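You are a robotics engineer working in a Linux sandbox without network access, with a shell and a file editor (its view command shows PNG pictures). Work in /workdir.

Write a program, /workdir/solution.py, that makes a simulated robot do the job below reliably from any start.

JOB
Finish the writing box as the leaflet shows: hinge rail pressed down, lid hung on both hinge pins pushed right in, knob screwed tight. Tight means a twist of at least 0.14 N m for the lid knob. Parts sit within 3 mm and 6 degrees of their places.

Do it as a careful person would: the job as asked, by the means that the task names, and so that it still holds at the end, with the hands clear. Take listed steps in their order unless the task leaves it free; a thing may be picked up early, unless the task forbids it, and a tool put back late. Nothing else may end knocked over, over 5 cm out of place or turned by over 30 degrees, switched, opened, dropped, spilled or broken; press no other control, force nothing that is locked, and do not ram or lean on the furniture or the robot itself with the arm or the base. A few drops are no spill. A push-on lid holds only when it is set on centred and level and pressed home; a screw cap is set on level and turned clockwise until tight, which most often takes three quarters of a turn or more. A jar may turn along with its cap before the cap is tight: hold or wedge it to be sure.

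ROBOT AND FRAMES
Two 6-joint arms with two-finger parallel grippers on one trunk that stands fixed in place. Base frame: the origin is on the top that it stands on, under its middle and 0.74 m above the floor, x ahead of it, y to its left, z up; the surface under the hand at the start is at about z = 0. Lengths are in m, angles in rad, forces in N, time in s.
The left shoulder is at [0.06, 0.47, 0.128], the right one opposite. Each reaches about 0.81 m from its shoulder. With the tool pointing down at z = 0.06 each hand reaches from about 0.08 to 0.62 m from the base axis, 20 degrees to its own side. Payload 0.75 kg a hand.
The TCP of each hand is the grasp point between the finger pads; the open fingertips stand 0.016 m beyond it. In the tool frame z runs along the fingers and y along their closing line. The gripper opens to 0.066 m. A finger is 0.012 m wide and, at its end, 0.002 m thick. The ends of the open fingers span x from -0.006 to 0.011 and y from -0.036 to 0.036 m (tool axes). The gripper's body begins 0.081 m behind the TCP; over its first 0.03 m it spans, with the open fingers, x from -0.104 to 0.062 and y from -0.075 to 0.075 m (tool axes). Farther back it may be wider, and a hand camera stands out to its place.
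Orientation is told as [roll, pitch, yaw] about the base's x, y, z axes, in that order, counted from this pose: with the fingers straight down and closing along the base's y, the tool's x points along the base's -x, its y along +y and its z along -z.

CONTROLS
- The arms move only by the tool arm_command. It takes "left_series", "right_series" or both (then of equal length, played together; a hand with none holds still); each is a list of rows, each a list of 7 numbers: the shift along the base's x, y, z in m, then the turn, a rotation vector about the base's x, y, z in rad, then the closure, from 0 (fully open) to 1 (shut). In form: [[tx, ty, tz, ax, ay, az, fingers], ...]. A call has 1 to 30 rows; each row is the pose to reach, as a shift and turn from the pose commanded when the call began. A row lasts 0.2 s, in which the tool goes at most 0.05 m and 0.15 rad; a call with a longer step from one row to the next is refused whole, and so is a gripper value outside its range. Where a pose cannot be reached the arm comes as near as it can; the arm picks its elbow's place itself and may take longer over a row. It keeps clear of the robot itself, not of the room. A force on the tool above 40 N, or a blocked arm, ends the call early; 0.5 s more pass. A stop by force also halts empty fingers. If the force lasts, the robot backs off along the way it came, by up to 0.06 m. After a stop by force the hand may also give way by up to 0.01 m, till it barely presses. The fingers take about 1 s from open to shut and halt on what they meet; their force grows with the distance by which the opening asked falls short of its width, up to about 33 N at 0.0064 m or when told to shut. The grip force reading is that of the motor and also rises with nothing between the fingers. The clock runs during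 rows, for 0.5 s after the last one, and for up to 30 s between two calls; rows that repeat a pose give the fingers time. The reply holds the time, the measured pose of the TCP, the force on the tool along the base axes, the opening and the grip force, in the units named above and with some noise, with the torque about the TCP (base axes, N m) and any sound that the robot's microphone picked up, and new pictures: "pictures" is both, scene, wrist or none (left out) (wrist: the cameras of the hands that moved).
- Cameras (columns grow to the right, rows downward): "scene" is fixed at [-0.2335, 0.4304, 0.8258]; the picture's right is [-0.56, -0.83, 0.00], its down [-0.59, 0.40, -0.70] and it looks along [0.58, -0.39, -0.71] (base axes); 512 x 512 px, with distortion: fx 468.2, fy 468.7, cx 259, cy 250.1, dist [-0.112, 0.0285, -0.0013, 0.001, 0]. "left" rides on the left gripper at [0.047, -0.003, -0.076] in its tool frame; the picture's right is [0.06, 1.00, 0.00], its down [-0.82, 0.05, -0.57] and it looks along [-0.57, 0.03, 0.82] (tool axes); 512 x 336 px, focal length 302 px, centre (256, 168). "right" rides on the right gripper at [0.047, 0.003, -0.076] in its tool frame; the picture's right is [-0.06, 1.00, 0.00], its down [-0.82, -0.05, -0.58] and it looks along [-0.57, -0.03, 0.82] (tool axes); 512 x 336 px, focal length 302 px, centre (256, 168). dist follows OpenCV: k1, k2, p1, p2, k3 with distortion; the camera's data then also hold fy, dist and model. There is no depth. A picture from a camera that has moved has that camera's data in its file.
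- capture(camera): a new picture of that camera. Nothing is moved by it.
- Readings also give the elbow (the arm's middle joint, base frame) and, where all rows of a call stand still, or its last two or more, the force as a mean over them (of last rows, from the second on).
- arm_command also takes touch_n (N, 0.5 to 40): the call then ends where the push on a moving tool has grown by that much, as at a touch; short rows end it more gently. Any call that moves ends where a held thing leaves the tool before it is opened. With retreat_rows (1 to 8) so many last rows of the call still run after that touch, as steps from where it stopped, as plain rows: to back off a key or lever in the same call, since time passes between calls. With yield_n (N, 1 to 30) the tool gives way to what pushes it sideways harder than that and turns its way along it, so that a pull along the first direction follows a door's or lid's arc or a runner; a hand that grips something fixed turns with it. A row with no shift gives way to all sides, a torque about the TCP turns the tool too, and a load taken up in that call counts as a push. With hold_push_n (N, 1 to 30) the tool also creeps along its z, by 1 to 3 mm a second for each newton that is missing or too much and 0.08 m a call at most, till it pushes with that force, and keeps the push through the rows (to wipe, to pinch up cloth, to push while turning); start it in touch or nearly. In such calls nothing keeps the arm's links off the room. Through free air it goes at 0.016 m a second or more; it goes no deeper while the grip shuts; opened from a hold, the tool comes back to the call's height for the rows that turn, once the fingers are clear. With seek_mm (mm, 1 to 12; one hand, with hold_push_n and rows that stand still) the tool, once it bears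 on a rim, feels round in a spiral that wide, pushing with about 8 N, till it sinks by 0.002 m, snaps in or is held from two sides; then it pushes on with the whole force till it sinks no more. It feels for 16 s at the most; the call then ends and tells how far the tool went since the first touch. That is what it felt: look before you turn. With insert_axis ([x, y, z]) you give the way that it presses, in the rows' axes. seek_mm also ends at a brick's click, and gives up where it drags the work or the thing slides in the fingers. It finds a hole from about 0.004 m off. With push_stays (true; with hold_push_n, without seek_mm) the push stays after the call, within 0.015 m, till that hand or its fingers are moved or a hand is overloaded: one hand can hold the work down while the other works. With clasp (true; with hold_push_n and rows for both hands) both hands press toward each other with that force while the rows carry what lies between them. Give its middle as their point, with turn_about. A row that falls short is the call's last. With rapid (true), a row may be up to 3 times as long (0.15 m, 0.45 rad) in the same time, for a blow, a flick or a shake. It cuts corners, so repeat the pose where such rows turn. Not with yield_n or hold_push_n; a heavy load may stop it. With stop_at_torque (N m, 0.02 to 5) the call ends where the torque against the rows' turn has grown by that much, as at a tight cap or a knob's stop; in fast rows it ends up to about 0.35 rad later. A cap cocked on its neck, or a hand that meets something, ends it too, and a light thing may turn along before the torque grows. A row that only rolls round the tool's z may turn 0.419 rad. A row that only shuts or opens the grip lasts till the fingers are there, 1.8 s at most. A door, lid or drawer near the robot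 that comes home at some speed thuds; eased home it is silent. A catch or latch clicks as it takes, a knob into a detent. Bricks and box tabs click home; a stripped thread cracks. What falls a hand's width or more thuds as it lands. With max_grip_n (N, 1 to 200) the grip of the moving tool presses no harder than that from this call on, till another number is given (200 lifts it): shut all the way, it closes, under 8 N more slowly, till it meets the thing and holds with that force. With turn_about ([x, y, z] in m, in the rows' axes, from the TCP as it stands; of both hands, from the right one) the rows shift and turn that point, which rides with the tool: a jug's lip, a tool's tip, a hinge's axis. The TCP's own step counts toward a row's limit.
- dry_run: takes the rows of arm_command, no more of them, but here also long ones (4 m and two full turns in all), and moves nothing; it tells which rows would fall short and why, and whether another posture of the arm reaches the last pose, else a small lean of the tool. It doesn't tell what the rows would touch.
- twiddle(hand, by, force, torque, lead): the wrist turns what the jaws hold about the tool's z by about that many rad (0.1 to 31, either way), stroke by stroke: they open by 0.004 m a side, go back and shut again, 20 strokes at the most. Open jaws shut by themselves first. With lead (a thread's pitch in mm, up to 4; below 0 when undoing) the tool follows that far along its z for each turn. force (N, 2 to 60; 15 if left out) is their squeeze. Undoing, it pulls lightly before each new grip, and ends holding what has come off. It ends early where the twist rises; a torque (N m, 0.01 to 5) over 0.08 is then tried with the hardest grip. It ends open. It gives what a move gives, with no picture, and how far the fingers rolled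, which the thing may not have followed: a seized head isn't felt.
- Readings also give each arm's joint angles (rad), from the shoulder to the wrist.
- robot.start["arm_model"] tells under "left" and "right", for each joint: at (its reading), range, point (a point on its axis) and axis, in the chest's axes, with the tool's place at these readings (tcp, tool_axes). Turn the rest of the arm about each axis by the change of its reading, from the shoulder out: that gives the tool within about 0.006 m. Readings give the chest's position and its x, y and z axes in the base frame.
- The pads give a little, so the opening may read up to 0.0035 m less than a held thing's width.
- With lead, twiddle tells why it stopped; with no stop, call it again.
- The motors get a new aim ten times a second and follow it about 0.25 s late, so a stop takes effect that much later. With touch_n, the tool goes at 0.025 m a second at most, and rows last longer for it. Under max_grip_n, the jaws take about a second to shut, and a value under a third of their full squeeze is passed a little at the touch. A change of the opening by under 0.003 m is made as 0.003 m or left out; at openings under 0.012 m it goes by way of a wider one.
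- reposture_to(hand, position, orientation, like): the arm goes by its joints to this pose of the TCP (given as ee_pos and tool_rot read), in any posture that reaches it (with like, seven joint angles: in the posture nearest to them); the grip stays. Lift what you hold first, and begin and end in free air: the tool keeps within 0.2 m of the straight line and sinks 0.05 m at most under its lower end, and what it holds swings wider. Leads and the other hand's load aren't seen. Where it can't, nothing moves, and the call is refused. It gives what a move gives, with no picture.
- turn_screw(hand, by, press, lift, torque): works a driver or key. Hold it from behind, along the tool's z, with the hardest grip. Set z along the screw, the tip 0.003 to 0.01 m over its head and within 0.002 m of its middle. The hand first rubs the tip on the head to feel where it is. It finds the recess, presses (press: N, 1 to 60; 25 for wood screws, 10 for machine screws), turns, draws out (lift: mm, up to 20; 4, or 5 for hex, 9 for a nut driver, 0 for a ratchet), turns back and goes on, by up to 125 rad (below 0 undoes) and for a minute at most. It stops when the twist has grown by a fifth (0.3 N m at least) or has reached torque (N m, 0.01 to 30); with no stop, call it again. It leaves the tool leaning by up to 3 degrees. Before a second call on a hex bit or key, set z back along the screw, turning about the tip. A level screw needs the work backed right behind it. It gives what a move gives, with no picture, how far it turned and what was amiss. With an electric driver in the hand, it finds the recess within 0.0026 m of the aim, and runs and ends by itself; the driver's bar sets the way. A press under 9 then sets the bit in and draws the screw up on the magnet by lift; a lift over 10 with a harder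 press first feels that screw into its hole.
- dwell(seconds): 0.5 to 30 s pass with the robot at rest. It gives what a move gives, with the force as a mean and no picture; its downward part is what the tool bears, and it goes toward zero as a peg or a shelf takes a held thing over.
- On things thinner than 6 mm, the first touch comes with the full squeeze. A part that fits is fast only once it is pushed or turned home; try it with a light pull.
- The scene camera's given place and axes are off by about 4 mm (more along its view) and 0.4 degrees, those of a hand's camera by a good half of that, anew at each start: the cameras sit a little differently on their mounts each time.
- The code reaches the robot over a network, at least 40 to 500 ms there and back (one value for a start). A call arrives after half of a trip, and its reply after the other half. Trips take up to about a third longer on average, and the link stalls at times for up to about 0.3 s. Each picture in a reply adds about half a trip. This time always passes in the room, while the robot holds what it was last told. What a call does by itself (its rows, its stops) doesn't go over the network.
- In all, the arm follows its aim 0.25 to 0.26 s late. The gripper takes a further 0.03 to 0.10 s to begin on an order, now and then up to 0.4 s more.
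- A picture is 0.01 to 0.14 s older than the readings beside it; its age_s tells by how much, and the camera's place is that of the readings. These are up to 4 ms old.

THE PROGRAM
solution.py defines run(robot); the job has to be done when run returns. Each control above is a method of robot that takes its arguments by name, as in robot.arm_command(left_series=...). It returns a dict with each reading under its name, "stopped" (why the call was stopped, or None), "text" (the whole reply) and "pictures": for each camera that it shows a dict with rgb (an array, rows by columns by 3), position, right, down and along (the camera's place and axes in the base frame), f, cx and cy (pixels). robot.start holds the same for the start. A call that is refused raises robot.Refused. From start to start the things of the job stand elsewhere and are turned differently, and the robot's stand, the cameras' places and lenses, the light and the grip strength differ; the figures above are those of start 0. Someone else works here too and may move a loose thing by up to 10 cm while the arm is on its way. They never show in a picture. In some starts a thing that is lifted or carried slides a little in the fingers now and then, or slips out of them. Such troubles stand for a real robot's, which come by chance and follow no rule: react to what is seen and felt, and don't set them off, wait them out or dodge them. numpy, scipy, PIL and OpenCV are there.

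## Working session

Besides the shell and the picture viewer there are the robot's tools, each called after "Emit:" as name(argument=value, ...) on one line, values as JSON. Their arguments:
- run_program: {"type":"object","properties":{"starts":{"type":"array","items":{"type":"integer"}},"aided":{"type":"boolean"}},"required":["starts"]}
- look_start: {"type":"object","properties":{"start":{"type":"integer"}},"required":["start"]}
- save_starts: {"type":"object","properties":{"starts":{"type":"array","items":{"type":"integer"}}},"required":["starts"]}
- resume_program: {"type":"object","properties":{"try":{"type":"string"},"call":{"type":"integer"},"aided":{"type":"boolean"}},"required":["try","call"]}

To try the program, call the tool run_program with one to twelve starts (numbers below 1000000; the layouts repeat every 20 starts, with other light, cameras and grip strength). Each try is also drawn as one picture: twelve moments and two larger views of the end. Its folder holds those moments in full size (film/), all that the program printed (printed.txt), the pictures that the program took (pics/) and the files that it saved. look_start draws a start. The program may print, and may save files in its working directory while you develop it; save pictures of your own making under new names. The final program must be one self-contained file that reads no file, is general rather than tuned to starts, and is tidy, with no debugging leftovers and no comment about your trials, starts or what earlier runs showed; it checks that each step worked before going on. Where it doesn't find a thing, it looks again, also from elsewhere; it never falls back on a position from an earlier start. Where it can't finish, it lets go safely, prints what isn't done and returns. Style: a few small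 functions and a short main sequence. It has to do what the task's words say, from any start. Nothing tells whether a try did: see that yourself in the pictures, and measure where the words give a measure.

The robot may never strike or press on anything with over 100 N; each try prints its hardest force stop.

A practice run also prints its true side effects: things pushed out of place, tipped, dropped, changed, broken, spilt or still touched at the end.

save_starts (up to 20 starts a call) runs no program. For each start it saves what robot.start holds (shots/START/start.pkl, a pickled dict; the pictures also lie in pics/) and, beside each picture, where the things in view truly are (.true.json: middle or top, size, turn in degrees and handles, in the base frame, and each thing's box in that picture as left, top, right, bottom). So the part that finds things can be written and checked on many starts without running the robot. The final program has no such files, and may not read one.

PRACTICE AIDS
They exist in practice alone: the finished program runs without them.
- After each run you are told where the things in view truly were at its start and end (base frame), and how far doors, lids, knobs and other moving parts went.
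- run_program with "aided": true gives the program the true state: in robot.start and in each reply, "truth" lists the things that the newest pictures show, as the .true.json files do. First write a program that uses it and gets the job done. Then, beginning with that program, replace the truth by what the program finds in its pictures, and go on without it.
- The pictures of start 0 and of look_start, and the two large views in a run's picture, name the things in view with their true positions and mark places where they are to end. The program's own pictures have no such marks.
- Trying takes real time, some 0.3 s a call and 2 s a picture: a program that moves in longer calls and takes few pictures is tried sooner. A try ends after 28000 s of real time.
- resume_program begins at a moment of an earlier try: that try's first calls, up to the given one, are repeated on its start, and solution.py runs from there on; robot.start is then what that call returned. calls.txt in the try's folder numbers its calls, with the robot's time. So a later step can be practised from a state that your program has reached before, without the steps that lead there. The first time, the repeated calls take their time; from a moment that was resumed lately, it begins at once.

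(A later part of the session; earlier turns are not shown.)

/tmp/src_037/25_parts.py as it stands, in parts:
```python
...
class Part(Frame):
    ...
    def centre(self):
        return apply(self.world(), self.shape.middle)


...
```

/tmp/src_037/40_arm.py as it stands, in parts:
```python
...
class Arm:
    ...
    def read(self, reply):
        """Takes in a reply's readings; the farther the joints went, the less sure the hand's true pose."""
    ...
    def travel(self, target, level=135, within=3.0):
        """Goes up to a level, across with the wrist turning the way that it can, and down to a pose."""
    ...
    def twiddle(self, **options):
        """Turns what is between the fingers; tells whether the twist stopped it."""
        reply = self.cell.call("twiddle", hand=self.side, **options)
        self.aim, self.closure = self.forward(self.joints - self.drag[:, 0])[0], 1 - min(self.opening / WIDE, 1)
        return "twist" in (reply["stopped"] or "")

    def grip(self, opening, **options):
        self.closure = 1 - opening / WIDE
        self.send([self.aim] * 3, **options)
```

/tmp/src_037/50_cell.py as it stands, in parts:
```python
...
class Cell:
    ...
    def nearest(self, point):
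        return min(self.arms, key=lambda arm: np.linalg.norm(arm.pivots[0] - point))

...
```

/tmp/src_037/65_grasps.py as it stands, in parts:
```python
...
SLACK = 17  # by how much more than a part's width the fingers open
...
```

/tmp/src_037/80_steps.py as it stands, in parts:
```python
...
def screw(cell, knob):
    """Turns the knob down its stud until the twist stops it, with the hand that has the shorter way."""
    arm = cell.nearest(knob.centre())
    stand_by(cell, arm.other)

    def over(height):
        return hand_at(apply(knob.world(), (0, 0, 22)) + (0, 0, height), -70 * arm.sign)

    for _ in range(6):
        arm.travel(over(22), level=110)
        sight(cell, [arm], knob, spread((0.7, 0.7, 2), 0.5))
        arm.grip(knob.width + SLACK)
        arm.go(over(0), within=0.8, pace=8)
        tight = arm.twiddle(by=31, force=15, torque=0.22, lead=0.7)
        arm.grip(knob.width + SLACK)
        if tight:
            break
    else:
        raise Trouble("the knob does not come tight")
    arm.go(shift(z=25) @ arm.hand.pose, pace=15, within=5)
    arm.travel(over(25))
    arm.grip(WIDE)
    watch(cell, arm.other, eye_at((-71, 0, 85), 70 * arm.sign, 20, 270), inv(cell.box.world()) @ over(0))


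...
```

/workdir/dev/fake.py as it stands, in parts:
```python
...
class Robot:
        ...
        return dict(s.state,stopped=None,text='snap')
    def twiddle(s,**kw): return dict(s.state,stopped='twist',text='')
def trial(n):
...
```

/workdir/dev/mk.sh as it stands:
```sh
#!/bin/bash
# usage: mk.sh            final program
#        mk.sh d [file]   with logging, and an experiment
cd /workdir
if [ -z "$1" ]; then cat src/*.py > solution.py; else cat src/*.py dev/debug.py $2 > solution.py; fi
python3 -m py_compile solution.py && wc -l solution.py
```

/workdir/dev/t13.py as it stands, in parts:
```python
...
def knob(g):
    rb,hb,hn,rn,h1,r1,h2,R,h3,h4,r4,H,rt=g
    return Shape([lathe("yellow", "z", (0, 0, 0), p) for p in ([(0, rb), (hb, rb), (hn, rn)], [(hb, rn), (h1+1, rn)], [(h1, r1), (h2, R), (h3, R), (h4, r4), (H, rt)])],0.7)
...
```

Emit:
run_program(starts=[1000,1001,1002,1003,1004,1005,1006,1007,1008,1009])

```text
start 1000: the program ran to its end; ended at 985 s after 475 calls; force stops 0; side effects: none; picture: runs/037_start1000/film.png
truly, at the start (base frame, m): box partition middle [0.255, 0.25, 0.039], turned -90.0 degrees; box lid middle [0.272, -0.307, 0.037], turned 86.0 degrees; pen rest middle [0.41, 0.262, 0.031], turned -90.0 degrees; hinge pin middle [0.35, 0.159, 0.033], turned 0.0 degrees; hinge pin middle [0.41, 0.149, 0.033], turned 180.0 degrees; hinge rail middle [0.402, -0.29, 0.037], turned -90.0 degrees; lid knob middle [0.28, 0.206, 0.027], turned -20.0 degrees; writing box leaflet middle [0.612, 0.032, 0.133], turned -92.0 degrees
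truly, at the end (base frame, m): box lid middle [0.254, -0.041, 0.067], turned -90.0 degrees; pen rest middle [0.322, -0.04, 0.082], turned -90.0 degrees; hinge pin middle [0.299, -0.118, 0.079], turned 0.0 degrees; hinge rail middle [0.315, -0.041, 0.075], turned -90.0 degrees; lid knob middle [0.25, -0.041, 0.086], turned -17.0 degrees; plywood writing box middle [0.276, -0.041, 0.044], turned -90.0 degrees; hinged box board middle [0.32, -0.04, 0.018], turned -90.0 degrees; writing box leaflet middle [0.612, 0.032, 0.133], turned -92.0 degrees

start 1001: the program ran to its end; ended at 1217 s after 514 calls; force stops 0; side effects: none; picture: runs/037_start1001/film.png
truly, at the start (base frame, m): box partition middle [0.255, 0.3, 0.039], turned -90.0 degrees; box lid middle [0.274, -0.24, 0.037], turned -90.0 degrees; pen rest middle [0.41, 0.312, 0.031], turned -90.0 degrees; hinge pin middle [0.35, 0.209, 0.033], turned 0.0 degrees; hinge pin middle [0.41, 0.199, 0.033], turned 180.0 degrees; hinge rail middle [0.402, -0.24, 0.037], turned -90.0 degrees; lid knob middle [0.273, 0.261, 0.027], turned -175.0 degrees; plywood writing box middle [0.275, 0.01, 0.044], turned -90.0 degrees
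truly, at the end (base frame, m): box lid middle [0.253, 0.011, 0.067], turned -90.0 degrees; pen rest middle [0.322, 0.011, 0.082], turned -90.0 degrees; hinge pin middle [0.298, 0.087, 0.079], turned 0.0 degrees; hinge pin middle [0.298, -0.067, 0.079], turned 0.0 degrees; hinge rail middle [0.314, 0.01, 0.075], turned -90.0 degrees; lid knob middle [0.249, 0.011, 0.086], turned 167.0 degrees; plywood writing box middle [0.275, 0.01, 0.044], turned -90.0 degrees; hinged box board middle [0.32, 0.01, 0.018], turned -90.0 degrees; writing box leaflet middle [0.608, -0.032, 0.133], turned -90.0 degrees

start 1002: the program ran to its end; ended at 1177 s after 563 calls; force stops 0; side effects: none; picture: runs/037_start1002/film.png
truly, at the start (base frame, m): box partition middle [0.255, 0.25, 0.039], turned -90.0 degrees; box lid middle [0.239, -0.354, 0.035], turned 41.0 degrees; pen rest middle [0.41, 0.262, 0.031], turned -90.0 degrees; hinge pin middle [0.35, 0.159, 0.033], turned 0.0 degrees; hinge pin middle [0.41, 0.149, 0.033], turned 180.0 degrees; hinge rail middle [0.402, -0.29, 0.037], turned -90.0 degrees; lid knob middle [0.286, 0.11, 0.027], turned 60.0 degrees; plywood writing box middle [0.275, -0.04, 0.044], turned -90.0 degrees; hinged box board middle [0.32, -0.04, 0.018], turned -90.0 degrees; writing box leaflet middle [0.598, -0.043, 0.133], turned -89.0 degrees
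truly, at the end (base frame, m): box lid middle [0.254, -0.04, 0.067], turned -90.0 degrees; pen rest middle [0.322, -0.039, 0.082], turned -89.0 degrees; hinge pin middle [0.298, 0.038, 0.079], turned 1.0 degrees; hinge pin middle [0.299, -0.118, 0.079], turned 178.0 degrees; hinge rail middle [0.314, -0.04, 0.075], turned -90.0 degrees; lid knob middle [0.25, -0.04, 0.086], turned 65.0 degrees; plywood writing box middle [0.275, -0.04, 0.044], turned -90.0 degrees; hinged box board middle [0.32, -0.04, 0.018], turned -90.0 degrees

start 1003: the program ran to its end; ended at 1221 s after 599 calls; force stops 0; side effects: none; picture: runs/037_start1003/film.png
truly, at the start (base frame, m): box partition middle [0.255, 0.25, 0.039], turned -90.0 degrees; box lid middle [0.274, -0.29, 0.037], turned -90.0 degrees; pen rest middle [0.41, 0.262, 0.031], turned -90.0 degrees; hinge pin middle [0.35, 0.159, 0.033], turned 0.0 degrees; hinge pin middle [0.41, 0.149, 0.033], turned 180.0 degrees; hinge rail middle [0.402, -0.29, 0.037], turned -90.0 degrees; lid knob middle [0.254, 0.092, 0.027], turned -146.0 degrees; writing box leaflet middle [0.612, -0.122, 0.133], turned -86.0 degrees
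truly, at the end (base frame, m): box lid middle [0.254, -0.041, 0.067], turned -90.0 degrees; pen rest middle [0.322, -0.041, 0.082], turned -90.0 degrees; hinge pin middle [0.299, -0.118, 0.079], turned 180.0 degrees; hinge rail middle [0.315, -0.041, 0.075], turned -90.0 degrees; lid knob middle [0.249, -0.041, 0.086], turned -146.0 degrees; plywood writing box middle [0.275, -0.041, 0.044], turned -90.0 degrees; hinged box board middle [0.32, -0.04, 0.018], turned -90.0 degrees; writing box leaflet middle [0.612, -0.122, 0.133], turned -86.0 degrees

start 1004: the program ran to its end; ended at 951 s after 459 calls; force stops 0; side effects: none; picture: runs/037_start1004/film.png
truly, at the start (base frame, m): box partition middle [0.255, 0.25, 0.039], turned -90.0 degrees; box lid middle [0.28, -0.301, 0.037], turned 103.0 degrees; pen rest middle [0.41, 0.262, 0.031], turned -90.0 degrees; hinge pin middle [0.35, 0.159, 0.033], turned 0.0 degrees; hinge pin middle [0.41, 0.149, 0.033], turned 180.0 degrees; hinge rail middle [0.402, -0.29, 0.037], turned -90.0 degrees; lid knob middle [0.306, 0.208, 0.027], turned 58.0 degrees; writing box leaflet middle [0.609, -0.155, 0.133], turned -88.0 degrees
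truly, at the end (base frame, m): box lid middle [0.253, -0.041, 0.067], turned -90.0 degrees; pen rest middle [0.322, -0.04, 0.082], turned -90.0 degrees; hinge pin middle [0.298, 0.036, 0.079], turned 180.0 degrees; hinge pin middle [0.298, -0.118, 0.079], turned 180.0 degrees; hinge rail middle [0.314, -0.041, 0.075], turned -90.0 degrees; lid knob middle [0.248, -0.041, 0.088], turned 5.0 degrees; plywood writing box middle [0.275, -0.041, 0.044], turned -90.0 degrees; hinged box board middle [0.32, -0.04, 0.018], turned -90.0 degrees; writing box leaflet middle [0.609, -0.155, 0.133], turned -88.0 degrees

start 1005: the program ran to its end; ended at 1132 s after 537 calls; force stops 0; side effects: none; picture: runs/037_start1005/film.png
truly, at the start (base frame, m): box partition middle [0.205, 0.3, 0.039], turned -90.0 degrees; box lid middle [0.224, -0.24, 0.037], turned -90.0 degrees; pen rest middle [0.36, 0.312, 0.031], turned -90.0 degrees; hinge pin middle [0.3, 0.209, 0.033], turned 0.0 degrees; hinge pin middle [0.36, 0.199, 0.033], turned 180.0 degrees; hinge rail middle [0.352, -0.24, 0.037], turned -90.0 degrees; lid knob middle [0.195, 0.133, 0.027], turned -90.0 degrees
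truly, at the end (base frame, m): box lid middle [0.204, 0.009, 0.067], turned -89.0 degrees; pen rest middle [0.272, 0.01, 0.082], turned -89.0 degrees; hinge pin middle [0.249, -0.067, 0.079], turned 179.0 degrees; hinge rail middle [0.264, 0.01, 0.075], turned -90.0 degrees; lid knob middle [0.199, 0.009, 0.086], turned -103.0 degrees; plywood writing box middle [0.225, 0.01, 0.044], turned -90.0 degrees; hinged box board middle [0.27, 0.01, 0.018], turned -90.0 degrees; writing box leaflet middle [0.548, -0.027, 0.133], turned -90.0 degrees

start 1006: the program ran to its end; ended at 1024 s after 471 calls; force stops 0; side effects: none; picture: runs/037_start1006/film.png
truly, at the start (base frame, m): box partition middle [0.305, 0.25, 0.039], turned -90.0 degrees; box lid middle [0.324, -0.29, 0.037], turned -90.0 degrees; pen rest middle [0.46, 0.262, 0.031], turned -90.0 degrees; hinge pin middle [0.4, 0.159, 0.033], turned 0.0 degrees; hinge pin middle [0.46, 0.149, 0.033], turned 180.0 degrees; hinge rail middle [0.452, -0.29, 0.037], turned -90.0 degrees; lid knob middle [0.347, 0.144, 0.027], turned 45.0 degrees
truly, at the end (base frame, m): box lid middle [0.304, -0.04, 0.067], turned -90.0 degrees; pen rest middle [0.372, -0.041, 0.082], turned -90.0 degrees; hinge pin middle [0.349, -0.118, 0.079], turned 1.0 degrees; hinge rail middle [0.364, -0.041, 0.075], turned -90.0 degrees; lid knob middle [0.3, -0.04, 0.086], turned 28.0 degrees; plywood writing box middle [0.325, -0.041, 0.044], turned -90.0 degrees; hinged box board middle [0.37, -0.04, 0.018], turned -90.0 degrees

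start 1007: the program ran to its end; ended at 1359 s after 600 calls; force stops 0; side effects: none; picture: runs/037_start1007/film.png
truly, at the start (base frame, m): box partition middle [0.305, 0.3, 0.039], turned -90.0 degrees; box lid middle [0.312, -0.315, 0.029], turned -171.0 degrees; pen rest middle [0.46, 0.312, 0.031], turned -90.0 degrees; hinge pin middle [0.4, 0.209, 0.033], turned 0.0 degrees; hinge pin middle [0.46, 0.199, 0.033], turned 180.0 degrees; hinge rail middle [0.452, -0.24, 0.037], turned -90.0 degrees; lid knob middle [0.289, 0.235, 0.027], turned -144.0 degrees; plywood writing box middle [0.325, 0.01, 0.044], turned -90.0 degrees
truly, at the end (base frame, m): box lid middle [0.304, 0.009, 0.067], turned -90.0 degrees; pen rest middle [0.372, 0.01, 0.082], turned -90.0 degrees; hinge pin middle [0.349, -0.068, 0.079], turned 0.0 degrees; hinge rail middle [0.365, 0.01, 0.075], turned -90.0 degrees; lid knob middle [0.299, 0.009, 0.086], turned -169.0 degrees; plywood writing box middle [0.325, 0.009, 0.044], turned -90.0 degrees; hinged box board middle [0.37, 0.01, 0.018], turned -90.0 degrees; writing box leaflet middle [0.666, -0.036, 0.133], turned -91.0 degrees

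start 1008: the program ran to its end; ended at 1094 s after 458 calls; force stops 0; side effects: none; picture: runs/037_start1008/film.png
truly, at the start (base frame, m): box partition middle [0.255, 0.25, 0.039], turned -90.0 degrees; box lid middle [0.274, -0.29, 0.037], turned -90.0 degrees; pen rest middle [0.41, 0.262, 0.031], turned -90.0 degrees; hinge pin middle [0.35, 0.159, 0.033], turned 0.0 degrees; hinge pin middle [0.41, 0.149, 0.033], turned 180.0 degrees; hinge rail middle [0.402, -0.29, 0.037], turned -90.0 degrees; lid knob middle [0.308, 0.208, 0.027], turned -34.0 degrees; writing box leaflet middle [0.612, -0.099, 0.133], turned -95.0 degrees
truly, at the end (base frame, m): box lid middle [0.254, -0.04, 0.067], turned -90.0 degrees; pen rest middle [0.322, -0.041, 0.082], turned -90.0 degrees; hinge pin middle [0.298, -0.118, 0.079], turned 179.0 degrees; hinge rail middle [0.314, -0.041, 0.075], turned -90.0 degrees; lid knob middle [0.249, -0.04, 0.086], turned -44.0 degrees; plywood writing box middle [0.275, -0.04, 0.044], turned -90.0 degrees; hinged box board middle [0.32, -0.04, 0.018], turned -90.0 degrees; writing box leaflet middle [0.612, -0.099, 0.133], turned -95.0 degrees

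start 1009: the program ran to its end; ended at 1058 s after 447 calls; force stops 0; side effects: none; picture: runs/037_start1009/film.png
truly, at the start (base frame, m): box partition middle [0.305, 0.35, 0.039], turned -90.0 degrees; box lid middle [0.324, -0.19, 0.037], turned -90.0 degrees; pen rest middle [0.46, 0.362, 0.031], turned -90.0 degrees; hinge pin middle [0.4, 0.259, 0.033], turned 0.0 degrees; hinge pin middle [0.46, 0.249, 0.033], turned 180.0 degrees; hinge rail middle [0.452, -0.19, 0.037], turned -90.0 degrees; lid knob middle [0.314, 0.216, 0.027], turned -21.0 degrees
truly, at the end (base frame, m): box lid middle [0.303, 0.06, 0.067], turned -90.0 degrees; pen rest middle [0.372, 0.06, 0.082], turned -90.0 degrees; hinge pin middle [0.348, 0.137, 0.079], turned 2.0 degrees; hinge pin middle [0.348, -0.017, 0.079], turned 179.0 degrees; hinge rail middle [0.364, 0.06, 0.075], turned -90.0 degrees; lid knob middle [0.299, 0.06, 0.086], turned -30.0 degrees; plywood writing box middle [0.325, 0.06, 0.044], turned -90.0 degrees; hinged box board middle [0.37, 0.06, 0.018], turned -90.0 degrees; writing box leaflet middle [0.66, 0.001, 0.133], turned -86.0 degrees
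```

```bash
cd /workdir; for d in runs/037_*; do echo "== $d: $(ls $d | tr '\n' ' ')"; cat $d/printed.txt; grep -n twiddle $d/calls.txt | cut -c1-260; done; head -20 runs/037_start1004/calls.txt | cut -c1-200
```

```text
== runs/037_start1000: calls.txt film film.png pics printed.txt solution.py 
381:381 751.2 s twiddle
392:392 841.6 s twiddle
== runs/037_start1001: calls.txt film film.png pics printed.txt solution.py 
413:413 910.8 s twiddle
423:423 994.9 s twiddle
439:439 1068.8 s twiddle
== runs/037_start1002: calls.txt film film.png pics printed.txt solution.py 
459:459 897.5 s twiddle
470:470 980.9 s twiddle
484:484 1032.2 s twiddle
== runs/037_start1003: calls.txt film film.png pics printed.txt solution.py 
490:490 932.7 s twiddle
499:499 1011.3 s twiddle
512:512 1068.9 s twiddle
== runs/037_start1004: calls.txt film film.png pics printed.txt solution.py 
370:370 784.1 s twiddle
== runs/037_start1005: calls.txt film film.png pics printed.txt solution.py 
436:436 847.4 s twiddle
445:445 935.0 s twiddle
452:452 981.7 s twiddle
== runs/037_start1006: calls.txt film film.png pics printed.txt solution.py 
360:360 725.2 s twiddle
371:371 807.5 s twiddle
381:381 860.1 s twiddle
== runs/037_start1007: calls.txt film film.png pics printed.txt solution.py 
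477:477 1003.7 s twiddle
489:489 1097.1 s twiddle
506:506 1184.9 s twiddle
== runs/037_start1008: calls.txt film film.png pics printed.txt solution.py 
362:362 799.0 s twiddle
373:373 901.6 s twiddle
383:383 949.0 s twiddle
== runs/037_start1009: calls.txt film film.png pics printed.txt solution.py 
356:356 774.5 s twiddle
368:368 862.4 s twiddle
376:376 917.5 s twiddle
1 0.8 s capture
2 5.7 s arm_command
3 8.2 s arm_command
4 10.7 s arm_command
5 13.4 s arm_command
6 13.6 s capture
7 15.5 s arm_command
8 15.7 s capture
9 17.5 s arm_command
10 17.7 s capture
11 19.5 s arm_command
12 19.9 s capture
13 20.7 s capture
14 22.6 s arm_command
15 22.8 s capture
16 24.6 s arm_command
17 24.8 s capture
18 26.6 s arm_command
19 27.0 s capture
20 27.7 s capture
```

View /workdir/runs/037_start1004/film.png

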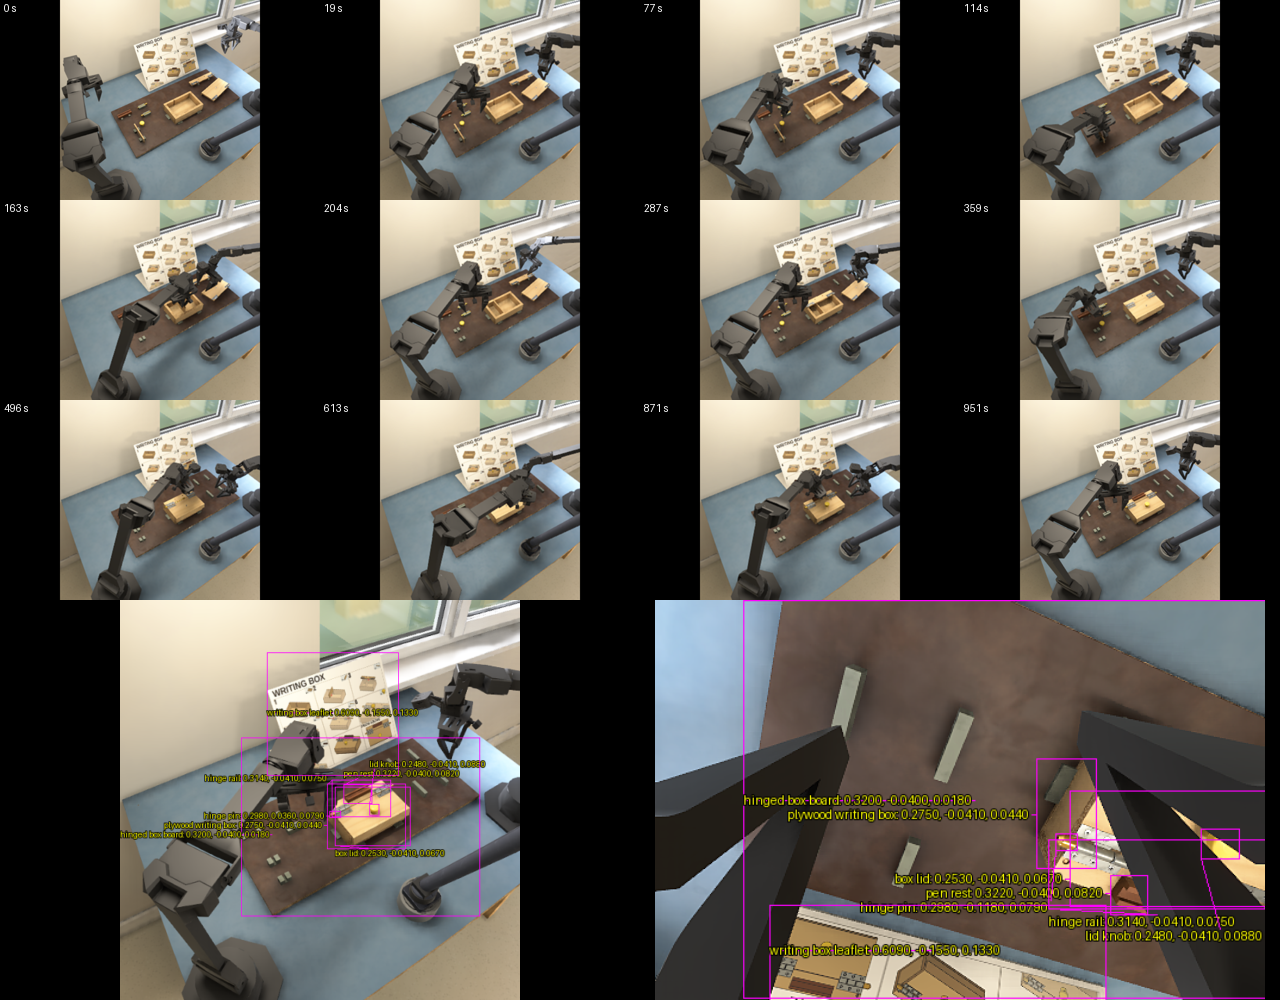

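```bash
cd /workdir && cat > solution.py <<'E'
def run(robot):
    print(robot.start["text"])
E
sed -n 362,385p runs/037_start1004/calls.txt; ls runs/037_start1004/pics | tail -40 | tr '\n' ' '; grep -h "TEXT.*\(twist\|rolled\|roll\)" runs/036*/log.txt runs/034*/log.txt | cut -c1-330 | head -70
```

```text
362 696.5 s arm_command
363 699.2 s arm_command
364 701.7 s arm_command
365 704.2 s arm_command
366 706.5 s arm_command
367 706.7 s capture
368 709.2 s arm_command
369 711.5 s arm_command
370 784.1 s twiddle
371 785.6 s arm_command
372 787.5 s arm_command
373 792.7 s arm_command
374 794.4 s arm_command
375 798.7 s arm_command
376 798.9 s capture
377 799.1 s capture
378 803.6 s arm_command
379 806.0 s arm_command
380 808.5 s arm_command
381 811.3 s arm_command
382 811.5 s capture
383 813.8 s arm_command
384 815.8 s arm_command
385 817.5 s arm_command
423_right.json 423_right.png 428_left.json 428_left.png 432_left.json 432_left.png 443_left.json 443_left.png 444_right.json 444_right.png 453_left.json 453_left.png 454_right.json 454_right.png 459_left.json 459_left.png 460_right.json 460_right.png 462_left.json 462_left.png 463_right.json 463_right.png 469_left.json 469_left.png 470_right.json 470_right.png 478_left.json 478_left.png 479_right.json 479_right.png 481_left.json 481_left.png 493_left.json 493_left.png 494_right.json 494_right.png 501_left.json 501_left.png 502_right.json 502_right.png    TEXT call 394 fingers rolled: 9.46
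   TEXT call 409 fingers rolled: 9.46
   TEXT call 420 fingers rolled: 5.917
   TEXT call 420 stopped: the twist at the wrist rose to the torque asked for
   TEXT call 415 fingers rolled: 10.681
   TEXT call 428 fingers rolled: 10.507
   TEXT call 436 fingers rolled: 3.718
   TEXT call 436 stopped: the twist at the wrist rose to the torque asked for
   TEXT call 505 fingers rolled: 9.687
   TEXT call 518 fingers rolled: 8.046
   TEXT call 530 fingers rolled: 6.493
   TEXT call 530 stopped: the twist at the wrist rose to the torque asked for
   TEXT call 377 fingers rolled: 12.793
   TEXT call 386 fingers rolled: 9.198
   TEXT call 399 fingers rolled: 3.246
   TEXT call 399 stopped: the twist at the wrist rose to the torque asked for
   TEXT call 449 fingers rolled: 10.699
   TEXT call 460 fingers rolled: 9.652
   TEXT call 470 fingers rolled: 4.206
   TEXT call 470 stopped: the twist at the wrist rose to the torque asked for
   TEXT call 391 fingers rolled: 9.652
   TEXT call 402 fingers rolled: 12.654
   TEXT call 413 fingers rolled: 2.862
   TEXT call 413 stopped: the twist at the wrist rose to the torque asked for
   TEXT call 479 fingers rolled: 8.988
   TEXT call 486 fingers rolled: 15.01
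   TEXT call 495 fingers rolled: 2.531
   TEXT call 495 stopped: the twist at the wrist rose to the torque asked for
   TEXT call 422 fingers rolled: 7.679
   TEXT call 434 fingers rolled: 7.837
   TEXT call 446 fingers rolled: 9.25
   TEXT call 456 fingers rolled: 0.384
   TEXT call 456 stopped: the twist at the wrist rose to the torque asked for
   TEXT call 422 fingers rolled: 12.409
   TEXT call 432 fingers rolled: 11.083
   TEXT call 444 fingers rolled: 1.012
   TEXT call 444 stopped: the twist at the wrist rose to the torque asked for
   TEXT call 412 fingers rolled: 12.043
   TEXT call 422 fingers rolled: 12.043
   TEXT call 435 fingers rolled: 2.705
   TEXT call 435 stopped: the twist at the wrist rose to the torque asked for
   TEXT call 403 fingers rolled: 9.791
   TEXT call 414 fingers rolled: 13.282
   TEXT call 428 fingers rolled: 1.937
   TEXT call 428 stopped: the twist at the wrist rose to the torque asked for
   TEXT call 404 fingers rolled: 15.359
   TEXT call 417 fingers rolled: 9.966
   TEXT call 417 stopped: the twist at the wrist rose to the torque asked for
   TEXT call 553 fingers rolled: 15.184
   TEXT call 563 fingers rolled: 9.809
   TEXT call 563 stopped: the twist at the wrist rose to the torque asked for
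   TEXT call 396 fingers rolled: 11.868
   TEXT call 407 fingers rolled: 9.163
   TEXT call 416 fingers rolled: 4.224
   TEXT call 416 stopped: the twist at the wrist rose to the torque asked for
```

Emit:
resume_program(try="037_start1004", call=370, aided=true)

```text
start 1004: the program ran to its end; ended at 784 s after 0 calls; force stops 0; side effects: none; picture: runs/038_start1004/film.png
truly, at the start (base frame, m): box partition middle [0.255, 0.25, 0.039], turned -90.0 degrees; box lid middle [0.28, -0.301, 0.037], turned 103.0 degrees; pen rest middle [0.41, 0.262, 0.031], turned -90.0 degrees; hinge pin middle [0.35, 0.159, 0.033], turned 0.0 degrees; hinge pin middle [0.41, 0.149, 0.033], turned 180.0 degrees; hinge rail middle [0.402, -0.29, 0.037], turned -90.0 degrees; lid knob middle [0.306, 0.208, 0.027], turned 58.0 degrees; writing box leaflet middle [0.609, -0.155, 0.133], turned -88.0 degrees
truly, at the end (base frame, m): box lid middle [0.253, -0.041, 0.067], turned -90.0 degrees; pen rest middle [0.41, 0.262, 0.031], turned -90.0 degrees; hinge pin middle [0.298, 0.038, 0.079], turned 179.0 degrees; hinge pin middle [0.298, -0.118, 0.079], turned 179.0 degrees; hinge rail middle [0.314, -0.041, 0.075], turned -90.0 degrees; lid knob middle [0.248, -0.041, 0.088], turned 5.0 degrees; plywood writing box middle [0.274, -0.041, 0.044], turned -90.0 degrees; hinged box board middle [0.32, -0.04, 0.018], turned -90.0 degrees; writing box leaflet middle [0.609, -0.155, 0.133], turned -88.0 degrees
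clock: 784.1
left_ee_pos: [0.2184, 0.1783, 0.2344]
left_tool_rot: [0.005, 0.141, -0.405]
left_ft_force: [0.5, 0.4, 0.2]
left_mean force: [0.11, -0.06, 0.07]
left_wrist_torque: [0.04, -0.03, 0.01]
left_opening: 0.066
left_grasp_force: 0.1
left_joint angles: [1.026, -0.014, 0.0, 1.574, 0.079, 1.702, 0.627]
left_elbow: [0.089, 0.423, 0.4291]
right_ee_pos: [0.2473, -0.0435, 0.09]
right_tool_rot: [0.005, 0.002, -0.442]
right_ft_force: [-2.0, -2.8, -1.6]
right_mean force: [-1.09, -2.53, -1.25]
right_wrist_torque: [0.13, 0.03, -0.03]
right_opening: 0.0592
right_grasp_force: 0.0
right_joint angles: [1.155, 0.424, 0.0, 1.442, 0.003, 1.271, 1.597]
right_elbow: [0.1321, -0.308, 0.3769]
chest position: [0.0, 0.0001, 0.1281]
chest axes: [[1.0, 0.0, 0.0], [0.0, 1.0, 0.0], [0.0, 0.0, 1.0]]
fingers rolled: 11.921
strokes: 7
stopped: the twist at the wrist rose to the torque asked for
```

```bash
cd /workdir && dev/mk.sh && cp solution.py /tmp/solution_037.py && cat > solution.py <<'E'
def show(robot, r):
    print("   ", [l for l in r["text"].split("\n") if not l.startswith(("left_", "chest", "right_elbow", "right_ft", "right_grasp"))])
    for cam in ("scene", "right"):
        t = [t for t in robot.capture(camera=cam).get("truth") or [] if t["name"] == "lid knob"]
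        if t: print("   ", {k: t[0][k] for k in ("centre", "yaw", "tilt")}); break
def run(robot):
    show(robot, robot.start)
    for k in range(6):
        r = robot.twiddle(hand="right", by=31, force=15, torque=0.22, lead=0.7)
        print("twiddle", k); show(robot, r)
E
```

```text
1779 solution.py
```

Emit:
resume_program(try="037_start1004", call=370, aided=true)

```text
start 1004: the program ran to its end; ended at 919 s after 13 calls; force stops 0; side effects: hb knob is still touched; picture: runs/039_start1004/film.png
truly, at the start (base frame, m): box partition middle [0.255, 0.25, 0.039], turned -90.0 degrees; box lid middle [0.28, -0.301, 0.037], turned 103.0 degrees; pen rest middle [0.41, 0.262, 0.031], turned -90.0 degrees; hinge pin middle [0.35, 0.159, 0.033], turned 0.0 degrees; hinge pin middle [0.41, 0.149, 0.033], turned 180.0 degrees; hinge rail middle [0.402, -0.29, 0.037], turned -90.0 degrees; lid knob middle [0.306, 0.208, 0.027], turned 58.0 degrees; writing box leaflet middle [0.609, -0.155, 0.133], turned -88.0 degrees
truly, at the end (base frame, m): box lid middle [0.252, -0.043, 0.07], turned -88.0 degrees; pen rest middle [0.41, 0.262, 0.031], turned -90.0 degrees; hinge pin middle [0.295, 0.039, 0.085], turned -177.0 degrees; hinge rail middle [0.313, -0.041, 0.078], turned -88.0 degrees; lid knob middle [0.248, -0.044, 0.09], turned 47.0 degrees; plywood writing box middle [0.273, -0.041, 0.048], turned -88.0 degrees; hinged box board middle [0.32, -0.04, 0.018], turned -90.0 degrees; writing box leaflet middle [0.609, -0.155, 0.133], turned -88.0 degrees
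8, -0.03]', 'right_opening: 0.0354', 'right_joint angles: [1.161, 0.424, 0.0, 1.436, -0.002, 1.271, 1.244]', 'fingers rolled: 11.641', 'strokes: 6', 'stopped: the twist at the wrist rose to the torque asked for']
    {'centre': [0.248, -0.041, 0.086], 'yaw': 46.0, 'tilt': 0}
twiddle 1
    ['clock: 854.2', 'right_ee_pos: [0.2463, -0.0412, 0.0916]', 'right_tool_rot: [0.009, -0.004, -0.279]', 'right_mean force: [0.52, 1.29, 0.26]', 'right_wrist_torque: [-0.07, 0.1, 0.0]', 'right_opening: 0.0364', 'right_joint angles: [1.162, 0.426, 0.0, 1.433, -0.002, 1.274, 1.44]', 'fingers rolled: 0.122', 'strokes: 2', 'stopped: the twist at the wrist rose to the torque asked for']
    {'centre': [0.249, -0.041, 0.086], 'yaw': 47.0, 'tilt': 0}
twiddle 2
    ['clock: 866.7', 'right_ee_pos: [0.2451, -0.0398, 0.0924]', 'right_tool_rot: [0.012, -0.003, -0.386]', 'right_mean force: [0.21, 0.23, 0.13]', 'right_wrist_torque: [0.12, 0.02, 0.03]', 'right_opening: 0.0364', 'right_joint angles: [1.166, 0.426, 0.0, 1.433, -0.003, 1.271, 1.552]', 'fingers rolled: 0.0', 'strokes: 2', 'stopped: the twist at the wrist rose to the torque asked for']
    {'centre': [0.249, -0.041, 0.086], 'yaw': 47.0, 'tilt': 0}
twiddle 3
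    ['clock: 879.3', 'right_ee_pos: [0.2439, -0.0393, 0.0922]', 'right_tool_rot: [0.014, 0.0, -0.529]', 'right_mean force: [0.51, 1.4, 0.06]', 'right_wrist_torque: [-0.06, 0.08, -0.01]', 'right_opening: 0.0374', 'right_joint angles: [1.168, 0.426, 0.0, 1.431, -0.002, 1.271, 1.696]', 'fingers rolled: 0.0', 'strokes: 2', 'stopped: the twist at the wrist rose to the torque asked for']
    {'centre': [0.25, -0.04, 0.086], 'yaw': 46.0, 'tilt': 0}
twiddle 4
    ['clock: 891.9', 'right_ee_pos: [0.2425, -0.0386, 0.0932]', 'right_tool_rot: [0.01, 0.005, -0.695]', 'right_mean force: [-1.29, -2.45, -0.76]', 'right_wrist_torque: [0.11, 0.03, -0.04]', 'right_opening: 0.0367', 'right_joint angles: [1.169, 0.426, 0.0, 1.428, 0.002, 1.276, 1.862]', 'fingers rolled: 0.0', 'strokes: 2', 'stopped: the twist at the wrist rose to the torque asked for']
    {'centre': [0.249, -0.042, 0.086], 'yaw': 46.0, 'tilt': 0}
twiddle 5
    ['clock: 918.5', 'right_ee_pos: [0.2409, -0.0268, 0.0999]', 'right_tool_rot: [0.011, 0.033, -1.319]', 'right_wrist_torque: [0.14, 0.01, 0.02]', 'right_opening: 0.0', 'right_joint angles: [1.178, 0.44, 0.0, 1.384, 0.01, 1.285, 2.494]', 'fingers rolled: 0.716', 'strokes: 2', 'stopped: the grip shut on nothing']
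    {'centre': [0.248, -0.044, 0.09], 'yaw': 47.0, 'tilt': 2}
```

```bash
cd /workdir && dev/mk.sh
```

```text
1779 solution.py
```

```bash
cd /workdir && python3 - <<'E'
p='src/40_arm.py'
s=open(p).read()
old='''        """Turns what is between the fingers; tells whether the twist stopped it."""'''
new='''        """Turns what is between the fingers; tells after how many radians the twist stopped it (without end if it did not)."""'''
assert old in s; s=s.replace(old,new)
old='''        return "twist" in (reply["stopped"] or "")'''
new='''        return abs(reply["fingers rolled"]) if "twist" in (reply["stopped"] or "") else np.inf'''
assert old in s; s=s.replace(old,new)
open(p,'w').write(s)
p='src/80_steps.py'
s=open(p).read()
old='''    """Turns the knob down its stud until the twist stops it, with the hand that has the shorter way."""
    arm = cell.nearest(knob.centre())
'''
new='''    """Turns the knob down its stud until the twist stops it and, when it is gripped anew, does so again at once."""
    arm, stops = cell.nearest(knob.centre()), [np.inf]
'''
assert old in s; s=s.replace(old,new)
old='''    for _ in range(6):
        arm.travel(over(22), level=110)'''
new='''    for _ in range(9):
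        arm.travel(over(22), level=110)'''
assert old in s; s=s.replace(old,new)
old='''        tight = arm.twiddle(by=31, force=15, torque=0.22, lead=0.7)
        arm.grip(knob.width + SLACK)
        if tight:
'''
new='''        stops.append(arm.twiddle(by=31, force=15, torque=0.22, lead=0.7))
        arm.grip(knob.width + SLACK)
        if stops[-2] < np.inf and stops[-1] < 0.8:
'''
assert old in s; s=s.replace(old,new)
open(p,'w').write(s)
E
sed -i "s/return dict(s.state,stopped='twist',text='')/return dict(s.state,stopped='twist',text='',**{'fingers rolled':0.1})/" dev/fake.py
for d in runs/036* runs/034*; do grep -A6 "^confirm knob" $d/log.txt | grep "knob moved\|REFIT" | head -1 | sed 's/.* at /at /'; done; ls runs/036_start30/cp_*; grep checkpoint runs/036*/log.txt | grep fit_rest
```

```text
at [-71.46   0.75  72.67   0.6    0.93   0.43] est-true [-0.6  0.2 -1.1] yaw -79.0 tilt 0
at [-71.22   0.58  72.94   0.88   0.95   0.16] est-true [ 0.2  0.2 -0.8] yaw 16.0 tilt 0
at [-71.24  -0.27  72.87  -0.01   0.76   0.62] est-true [-0.2  1.  -0.8] yaw -177.0 tilt 0
at [-71.31  -0.17  73.1   -0.36   1.04  -0.39] est-true [-0.2 -0.  -0.6] yaw -39.0 tilt 0
at [-71.78   0.38  73.05  -1.38   1.52   0.66] est-true [-0.2 -0.  -0.6] yaw -64.0 tilt 0
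at [-71.19   0.21  73.03   0.82   1.14  -0.07] est-true [-0.8 -0.4 -0.7] yaw -54.0 tilt 0
at [-71.31   0.43  73.3   -0.71   0.98  -0.01] est-true [-0.9 -0.2 -0.5] yaw 54.0 tilt 0
at [-71.04  -0.36  73.03  -1.87   0.49  -0.84] est-true [-0.4 -0.2 -0.7] yaw -40.0 tilt 0
at [-71.29  -0.27  72.9    0.22   0.99   0.54] est-true [-0.9 -0.4 -0.8] yaw 46.0 tilt 0
at [-71.87   1.24  73.11   1.62   0.84   0.29] est-true [-0.2 -0.2 -0.7] yaw -143.0 tilt 0
at [-71.57   0.81  73.01  -0.44   1.1    0.54] est-true [-0.8  0.  -0.7] yaw -178.0 tilt 0
at [-71.32   0.32  72.96   0.28   0.88   0.74] est-true [-0.8  0.2 -0.8] yaw 137.0 tilt 0
at [-71.3    0.03  72.92  -0.61   0.79  -0.63] est-true [-0.8  0.5 -0.7] yaw 60.0 tilt 0
at [-71.45  -0.37  72.59  -2.45   1.65  -0.31] est-true [-0.8 -0.1 -1.2] yaw -164.0 tilt 0
runs/036_start30/cp_fit_knob_knob.pkl
runs/036_start30/cp_fit_lid_lid.pkl
runs/036_start30/cp_fit_partition_partition.pkl
runs/036_start30/cp_fit_pin_left_pin.pkl
runs/036_start30/cp_fit_pin_right_pin.pkl
runs/036_start30/cp_fit_rail_hinge_rail.pkl
runs/036_start30/cp_fit_rest_pen_rest.pkl
runs/036_start30/cp_search_knob.pkl
runs/036_start30/cp_search_lid.pkl
runs/036_start25/log.txt:checkpoint fit_rest_pen_rest call 428
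runs/036_start26/log.txt:checkpoint fit_rest_pen_rest call 444
runs/036_start27/log.txt:checkpoint fit_rest_pen_rest call 537
runs/036_start29/log.txt:checkpoint fit_rest_pen_rest call 406
runs/036_start30/log.txt:checkpoint fit_rest_pen_rest call 477
runs/036_start34/log.txt:checkpoint fit_rest_pen_rest call 421
runs/036_start35/log.txt:checkpoint fit_rest_pen_rest call 502
runs/036_start38/log.txt:checkpoint fit_rest_pen_rest call 463
```

```bash
cd /workdir && python3 dev/fake.py 9 2>&1 | tail -8; dev/mk.sh d; cat dev/brief.sh
```

```text
start 9 [370.  60.   0.]
   calls 247 looks 67 t 24
      ('left-board', 'carry<fit_partition') 3.9
      ('left-board', 'carry<fit_pin') 1.37
      ('right-hinge rail', 'carry<fit_pin') 0.21
      ('right-lid', 'carry<fit_pin') 0.21
      ('hands', 'watch<fit_knob') 9.14
1922 solution.py
#!/bin/bash
# brief.sh run from-pattern lines
grep -v '^      \(left\|right\) moved' /workdir/runs/$1/log.txt | grep -v 'GLIDE' | sed -n "/$2/,\$p" | sed 's/moved \[[^]]*\]//; s/array//g; s/ t [0-9.]* box.*//; s/; the commanded pose.*//' | awk '/^  look/{printf "L%s c%s ", $2, $4; next} {print}' | cut -c1-${4:-170} | grep -v "^align\|^feed\|^watch\|^close\|^direct_grasp\|^checkpoint\|^relay" | head -$3
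```

Emit:
run_program(starts=[51,52,53,56,57,59], aided=true)

```text
start 51: the program ran to its end; ended at 1151 s after 517 calls; force stops 0; side effects: none; picture: runs/040_start51/film.png
truly, at the start (base frame, m): box partition middle [0.305, 0.25, 0.039], turned -90.0 degrees; box lid middle [0.305, -0.356, 0.036], turned 18.0 degrees; pen rest middle [0.46, 0.262, 0.031], turned -90.0 degrees; hinge pin middle [0.4, 0.159, 0.033], turned 0.0 degrees; hinge pin middle [0.46, 0.149, 0.033], turned 180.0 degrees; hinge rail middle [0.452, -0.29, 0.037], turned -90.0 degrees; lid knob middle [0.321, 0.085, 0.027], turned 171.0 degrees; plywood writing box middle [0.325, -0.04, 0.044], turned -90.0 degrees; hinged box board middle [0.37, -0.04, 0.018], turned -90.0 degrees; writing box leaflet middle [0.65, -0.13, 0.133], turned -90.0 degrees
truly, at the end (base frame, m): box lid middle [0.304, -0.04, 0.067], turned -90.0 degrees; pen rest middle [0.372, -0.041, 0.082], turned -90.0 degrees; hinge pin middle [0.349, -0.119, 0.079], turned 178.0 degrees; hinge rail middle [0.365, -0.041, 0.075], turned -90.0 degrees; lid knob middle [0.299, -0.04, 0.086], turned 179.0 degrees; plywood writing box middle [0.325, -0.041, 0.044], turned -90.0 degrees; hinged box board middle [0.37, -0.04, 0.018], turned -90.0 degrees; writing box leaflet middle [0.65, -0.13, 0.133], turned -90.0 degrees

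start 52: the program ran to its end; ended at 1402 s after 553 calls; force stops 0; side effects: none; picture: runs/040_start52/film.png
truly, at the start (base frame, m): box partition middle [0.255, 0.25, 0.039], turned -90.0 degrees; box lid middle [0.269, -0.305, 0.037], turned 91.0 degrees; pen rest middle [0.41, 0.262, 0.031], turned -90.0 degrees; hinge pin middle [0.35, 0.159, 0.033], turned 0.0 degrees; hinge pin middle [0.41, 0.149, 0.033], turned 180.0 degrees; hinge rail middle [0.402, -0.29, 0.037], turned -90.0 degrees; lid knob middle [0.302, 0.095, 0.027], turned -108.0 degrees; plywood writing box middle [0.275, -0.04, 0.044], turned -90.0 degrees; hinged box board middle [0.32, -0.04, 0.018], turned -90.0 degrees; writing box leaflet middle [0.62, 0.032, 0.133], turned -88.0 degrees
truly, at the end (base frame, m): box lid middle [0.254, -0.04, 0.067], turned -90.0 degrees; pen rest middle [0.322, -0.041, 0.082], turned -90.0 degrees; hinge pin middle [0.299, 0.036, 0.079], turned 0.0 degrees; hinge pin middle [0.298, -0.118, 0.079], turned 179.0 degrees; hinge rail middle [0.314, -0.041, 0.075], turned -91.0 degrees; lid knob middle [0.249, -0.04, 0.086], turned -109.0 degrees; plywood writing box middle [0.275, -0.04, 0.044], turned -90.0 degrees; hinged box board middle [0.32, -0.04, 0.018], turned -90.0 degrees; writing box leaflet middle [0.62, 0.032, 0.133], turned -88.0 degrees

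start 53: the program ran to its end; ended at 1100 s after 517 calls; force stops 0; side effects: none; picture: runs/040_start53/film.png
truly, at the start (base frame, m): box partition middle [0.255, 0.25, 0.039], turned -90.0 degrees; box lid middle [0.274, -0.29, 0.037], turned -90.0 degrees; pen rest middle [0.41, 0.262, 0.031], turned -90.0 degrees; hinge pin middle [0.35, 0.159, 0.033], turned 0.0 degrees; hinge pin middle [0.41, 0.149, 0.033], turned 180.0 degrees; hinge rail middle [0.402, -0.29, 0.037], turned -90.0 degrees; lid knob middle [0.286, 0.192, 0.027], turned 155.0 degrees
truly, at the end (base frame, m): box lid middle [0.254, -0.04, 0.067], turned -90.0 degrees; pen rest middle [0.322, -0.041, 0.082], turned -90.0 degrees; hinge pin middle [0.298, -0.119, 0.079], turned 180.0 degrees; hinge rail middle [0.314, -0.041, 0.075], turned -90.0 degrees; lid knob middle [0.249, -0.04, 0.086], turned 120.0 degrees; plywood writing box middle [0.275, -0.041, 0.044], turned -90.0 degrees; hinged box board middle [0.32, -0.04, 0.018], turned -90.0 degrees

start 56: the program ran to its end; ended at 1310 s after 626 calls; force stops 0; side effects: none; picture: runs/040_start56/film.png
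truly, at the start (base frame, m): box partition middle [0.305, 0.25, 0.039], turned -90.0 degrees; box lid middle [0.288, -0.371, 0.033], turned 19.0 degrees; pen rest middle [0.46, 0.262, 0.031], turned -90.0 degrees; hinge pin middle [0.4, 0.159, 0.033], turned 0.0 degrees; hinge pin middle [0.46, 0.149, 0.033], turned 180.0 degrees; hinge rail middle [0.452, -0.29, 0.037], turned -90.0 degrees; lid knob middle [0.333, 0.167, 0.027], turned -77.0 degrees; writing box leaflet middle [0.667, -0.125, 0.133], turned -93.0 degrees
truly, at the end (base frame, m): box lid middle [0.303, -0.04, 0.067], turned -90.0 degrees; pen rest middle [0.372, -0.041, 0.082], turned -90.0 degrees; hinge pin middle [0.348, -0.119, 0.079], turned 180.0 degrees; hinge rail middle [0.364, -0.04, 0.075], turned -90.0 degrees; lid knob middle [0.299, -0.04, 0.086], turned -99.0 degrees; plywood writing box middle [0.325, -0.04, 0.044], turned -90.0 degrees; hinged box board middle [0.37, -0.04, 0.018], turned -90.0 degrees; writing box leaflet middle [0.667, -0.125, 0.133], turned -93.0 degrees

start 57: the program ran to its end; ended at 1059 s after 502 calls; force stops 0; side effects: none; picture: runs/040_start57/film.png
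truly, at the start (base frame, m): box partition middle [0.205, 0.3, 0.039], turned -90.0 degrees; box lid middle [0.211, -0.322, 0.035], turned -71.0 degrees; pen rest middle [0.36, 0.312, 0.031], turned -90.0 degrees; hinge pin middle [0.3, 0.209, 0.033], turned 0.0 degrees; hinge pin middle [0.36, 0.199, 0.033], turned 180.0 degrees; hinge rail middle [0.352, -0.24, 0.037], turned -90.0 degrees; lid knob middle [0.221, 0.231, 0.027], turned 78.0 degrees; plywood writing box middle [0.225, 0.01, 0.044], turned -90.0 degrees; hinged box board middle [0.27, 0.01, 0.018], turned -90.0 degrees
truly, at the end (base frame, m): box lid middle [0.204, 0.01, 0.067], turned -90.0 degrees; pen rest middle [0.272, 0.01, 0.082], turned -90.0 degrees; hinge pin middle [0.249, 0.088, 0.079], turned 179.0 degrees; hinge pin middle [0.249, -0.068, 0.079], turned 179.0 degrees; hinge rail middle [0.265, 0.01, 0.075], turned -90.0 degrees; lid knob middle [0.2, 0.01, 0.086], turned 75.0 degrees; plywood writing box middle [0.225, 0.01, 0.044], turned -90.0 degrees; hinged box board middle [0.27, 0.01, 0.018], turned -90.0 degrees

start 59: the program ran to its end; ended at 1324 s after 552 calls; force stops 0; side effects: none; picture: runs/040_start59/film.png
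truly, at the start (base frame, m): box partition middle [0.305, 0.3, 0.039], turned -90.0 degrees; box lid middle [0.351, -0.281, 0.037], turned 93.0 degrees; pen rest middle [0.46, 0.312, 0.031], turned -90.0 degrees; hinge pin middle [0.4, 0.209, 0.033], turned 0.0 degrees; hinge pin middle [0.46, 0.199, 0.033], turned 180.0 degrees; hinge rail middle [0.452, -0.24, 0.037], turned -90.0 degrees; lid knob middle [0.331, 0.255, 0.027], turned 174.0 degrees; plywood writing box middle [0.325, 0.01, 0.044], turned -90.0 degrees; hinged box board middle [0.37, 0.01, 0.018], turned -90.0 degrees
truly, at the end (base frame, m): box lid middle [0.304, 0.011, 0.067], turned -90.0 degrees; pen rest middle [0.372, 0.01, 0.082], turned -90.0 degrees; hinge pin middle [0.349, 0.087, 0.079], turned 0.0 degrees; hinge pin middle [0.349, -0.067, 0.079], turned 180.0 degrees; hinge rail middle [0.365, 0.01, 0.075], turned -90.0 degrees; lid knob middle [0.299, 0.011, 0.086], turned 154.0 degrees; plywood writing box middle [0.325, 0.01, 0.044], turned -90.0 degrees; hinged box board middle [0.37, 0.01, 0.018], turned -90.0 degrees; writing box leaflet middle [0.648, 0.083, 0.133], turned -89.0 degrees
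trouble: the knob is not where it was
```

```bash
cd /workdir && dev/mk.sh; for d in runs/040_*; do echo "== $d"; cat $d/printed.txt; grep -h "TROUBLE\|FATAL\|rolled\|stopped:\|sound\|heard" $d/log.txt | cut -c1-200; done
```

```text
1779 solution.py
== runs/040_start51
   TEXT call 131 heard: snap
   TEXT call 377 fingers rolled: 9.076
   TEXT call 390 fingers rolled: 8.587
   TEXT call 400 fingers rolled: 7.208
   TEXT call 400 stopped: the twist at the wrist rose to the torque asked for
   TEXT call 408 fingers rolled: 0.07
   TEXT call 408 stopped: the twist at the wrist rose to the torque asked for
== runs/040_start52
   TEXT call 134 heard: snap
   TEXT call 408 fingers rolled: 5.969
   TEXT call 420 fingers rolled: 7.295
   TEXT call 437 fingers rolled: 5.934
   TEXT call 450 fingers rolled: 5.585
   TEXT call 450 stopped: the twist at the wrist rose to the torque asked for
   TEXT call 462 fingers rolled: 0.209
   TEXT call 462 stopped: the twist at the wrist rose to the torque asked for
== runs/040_start53
   TEXT call 135 heard: snap
   TEXT call 398 fingers rolled: 7.173
   TEXT call 409 fingers rolled: 15.359
   TEXT call 420 fingers rolled: 2.705
   TEXT call 420 stopped: the twist at the wrist rose to the torque asked for
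   TEXT call 430 fingers rolled: 0.192
   TEXT call 430 stopped: the twist at the wrist rose to the torque asked for
== runs/040_start56
   TEXT call 209 heard: snap
   TEXT call 522 fingers rolled: 15.359
   TEXT call 538 fingers rolled: 9.46
   TEXT call 538 stopped: the twist at the wrist rose to the torque asked for
   TEXT call 551 fingers rolled: 0.349
   TEXT call 551 stopped: the twist at the wrist rose to the torque asked for
== runs/040_start57
   TEXT call 137 heard: snap
   TEXT call 401 fingers rolled: 6.877
   TEXT call 413 fingers rolled: 15.184
   TEXT call 424 fingers rolled: 2.688
   TEXT call 424 stopped: the twist at the wrist rose to the torque asked for
   TEXT call 432 fingers rolled: 0.192
   TEXT call 432 stopped: the twist at the wrist rose to the torque asked for
== runs/040_start59
trouble: the knob is not where it was
   TEXT call 120 heard: snap
TROUBLE call 322 the knob is not where it was
   TEXT call 431 fingers rolled: 10.158
   TEXT call 440 fingers rolled: 9.32
   TEXT call 449 fingers rolled: 5.585
   TEXT call 449 stopped: the twist at the wrist rose to the torque asked for
   TEXT call 460 fingers rolled: 0.122
   TEXT call 460 stopped: the twist at the wrist rose to the torque asked for
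```

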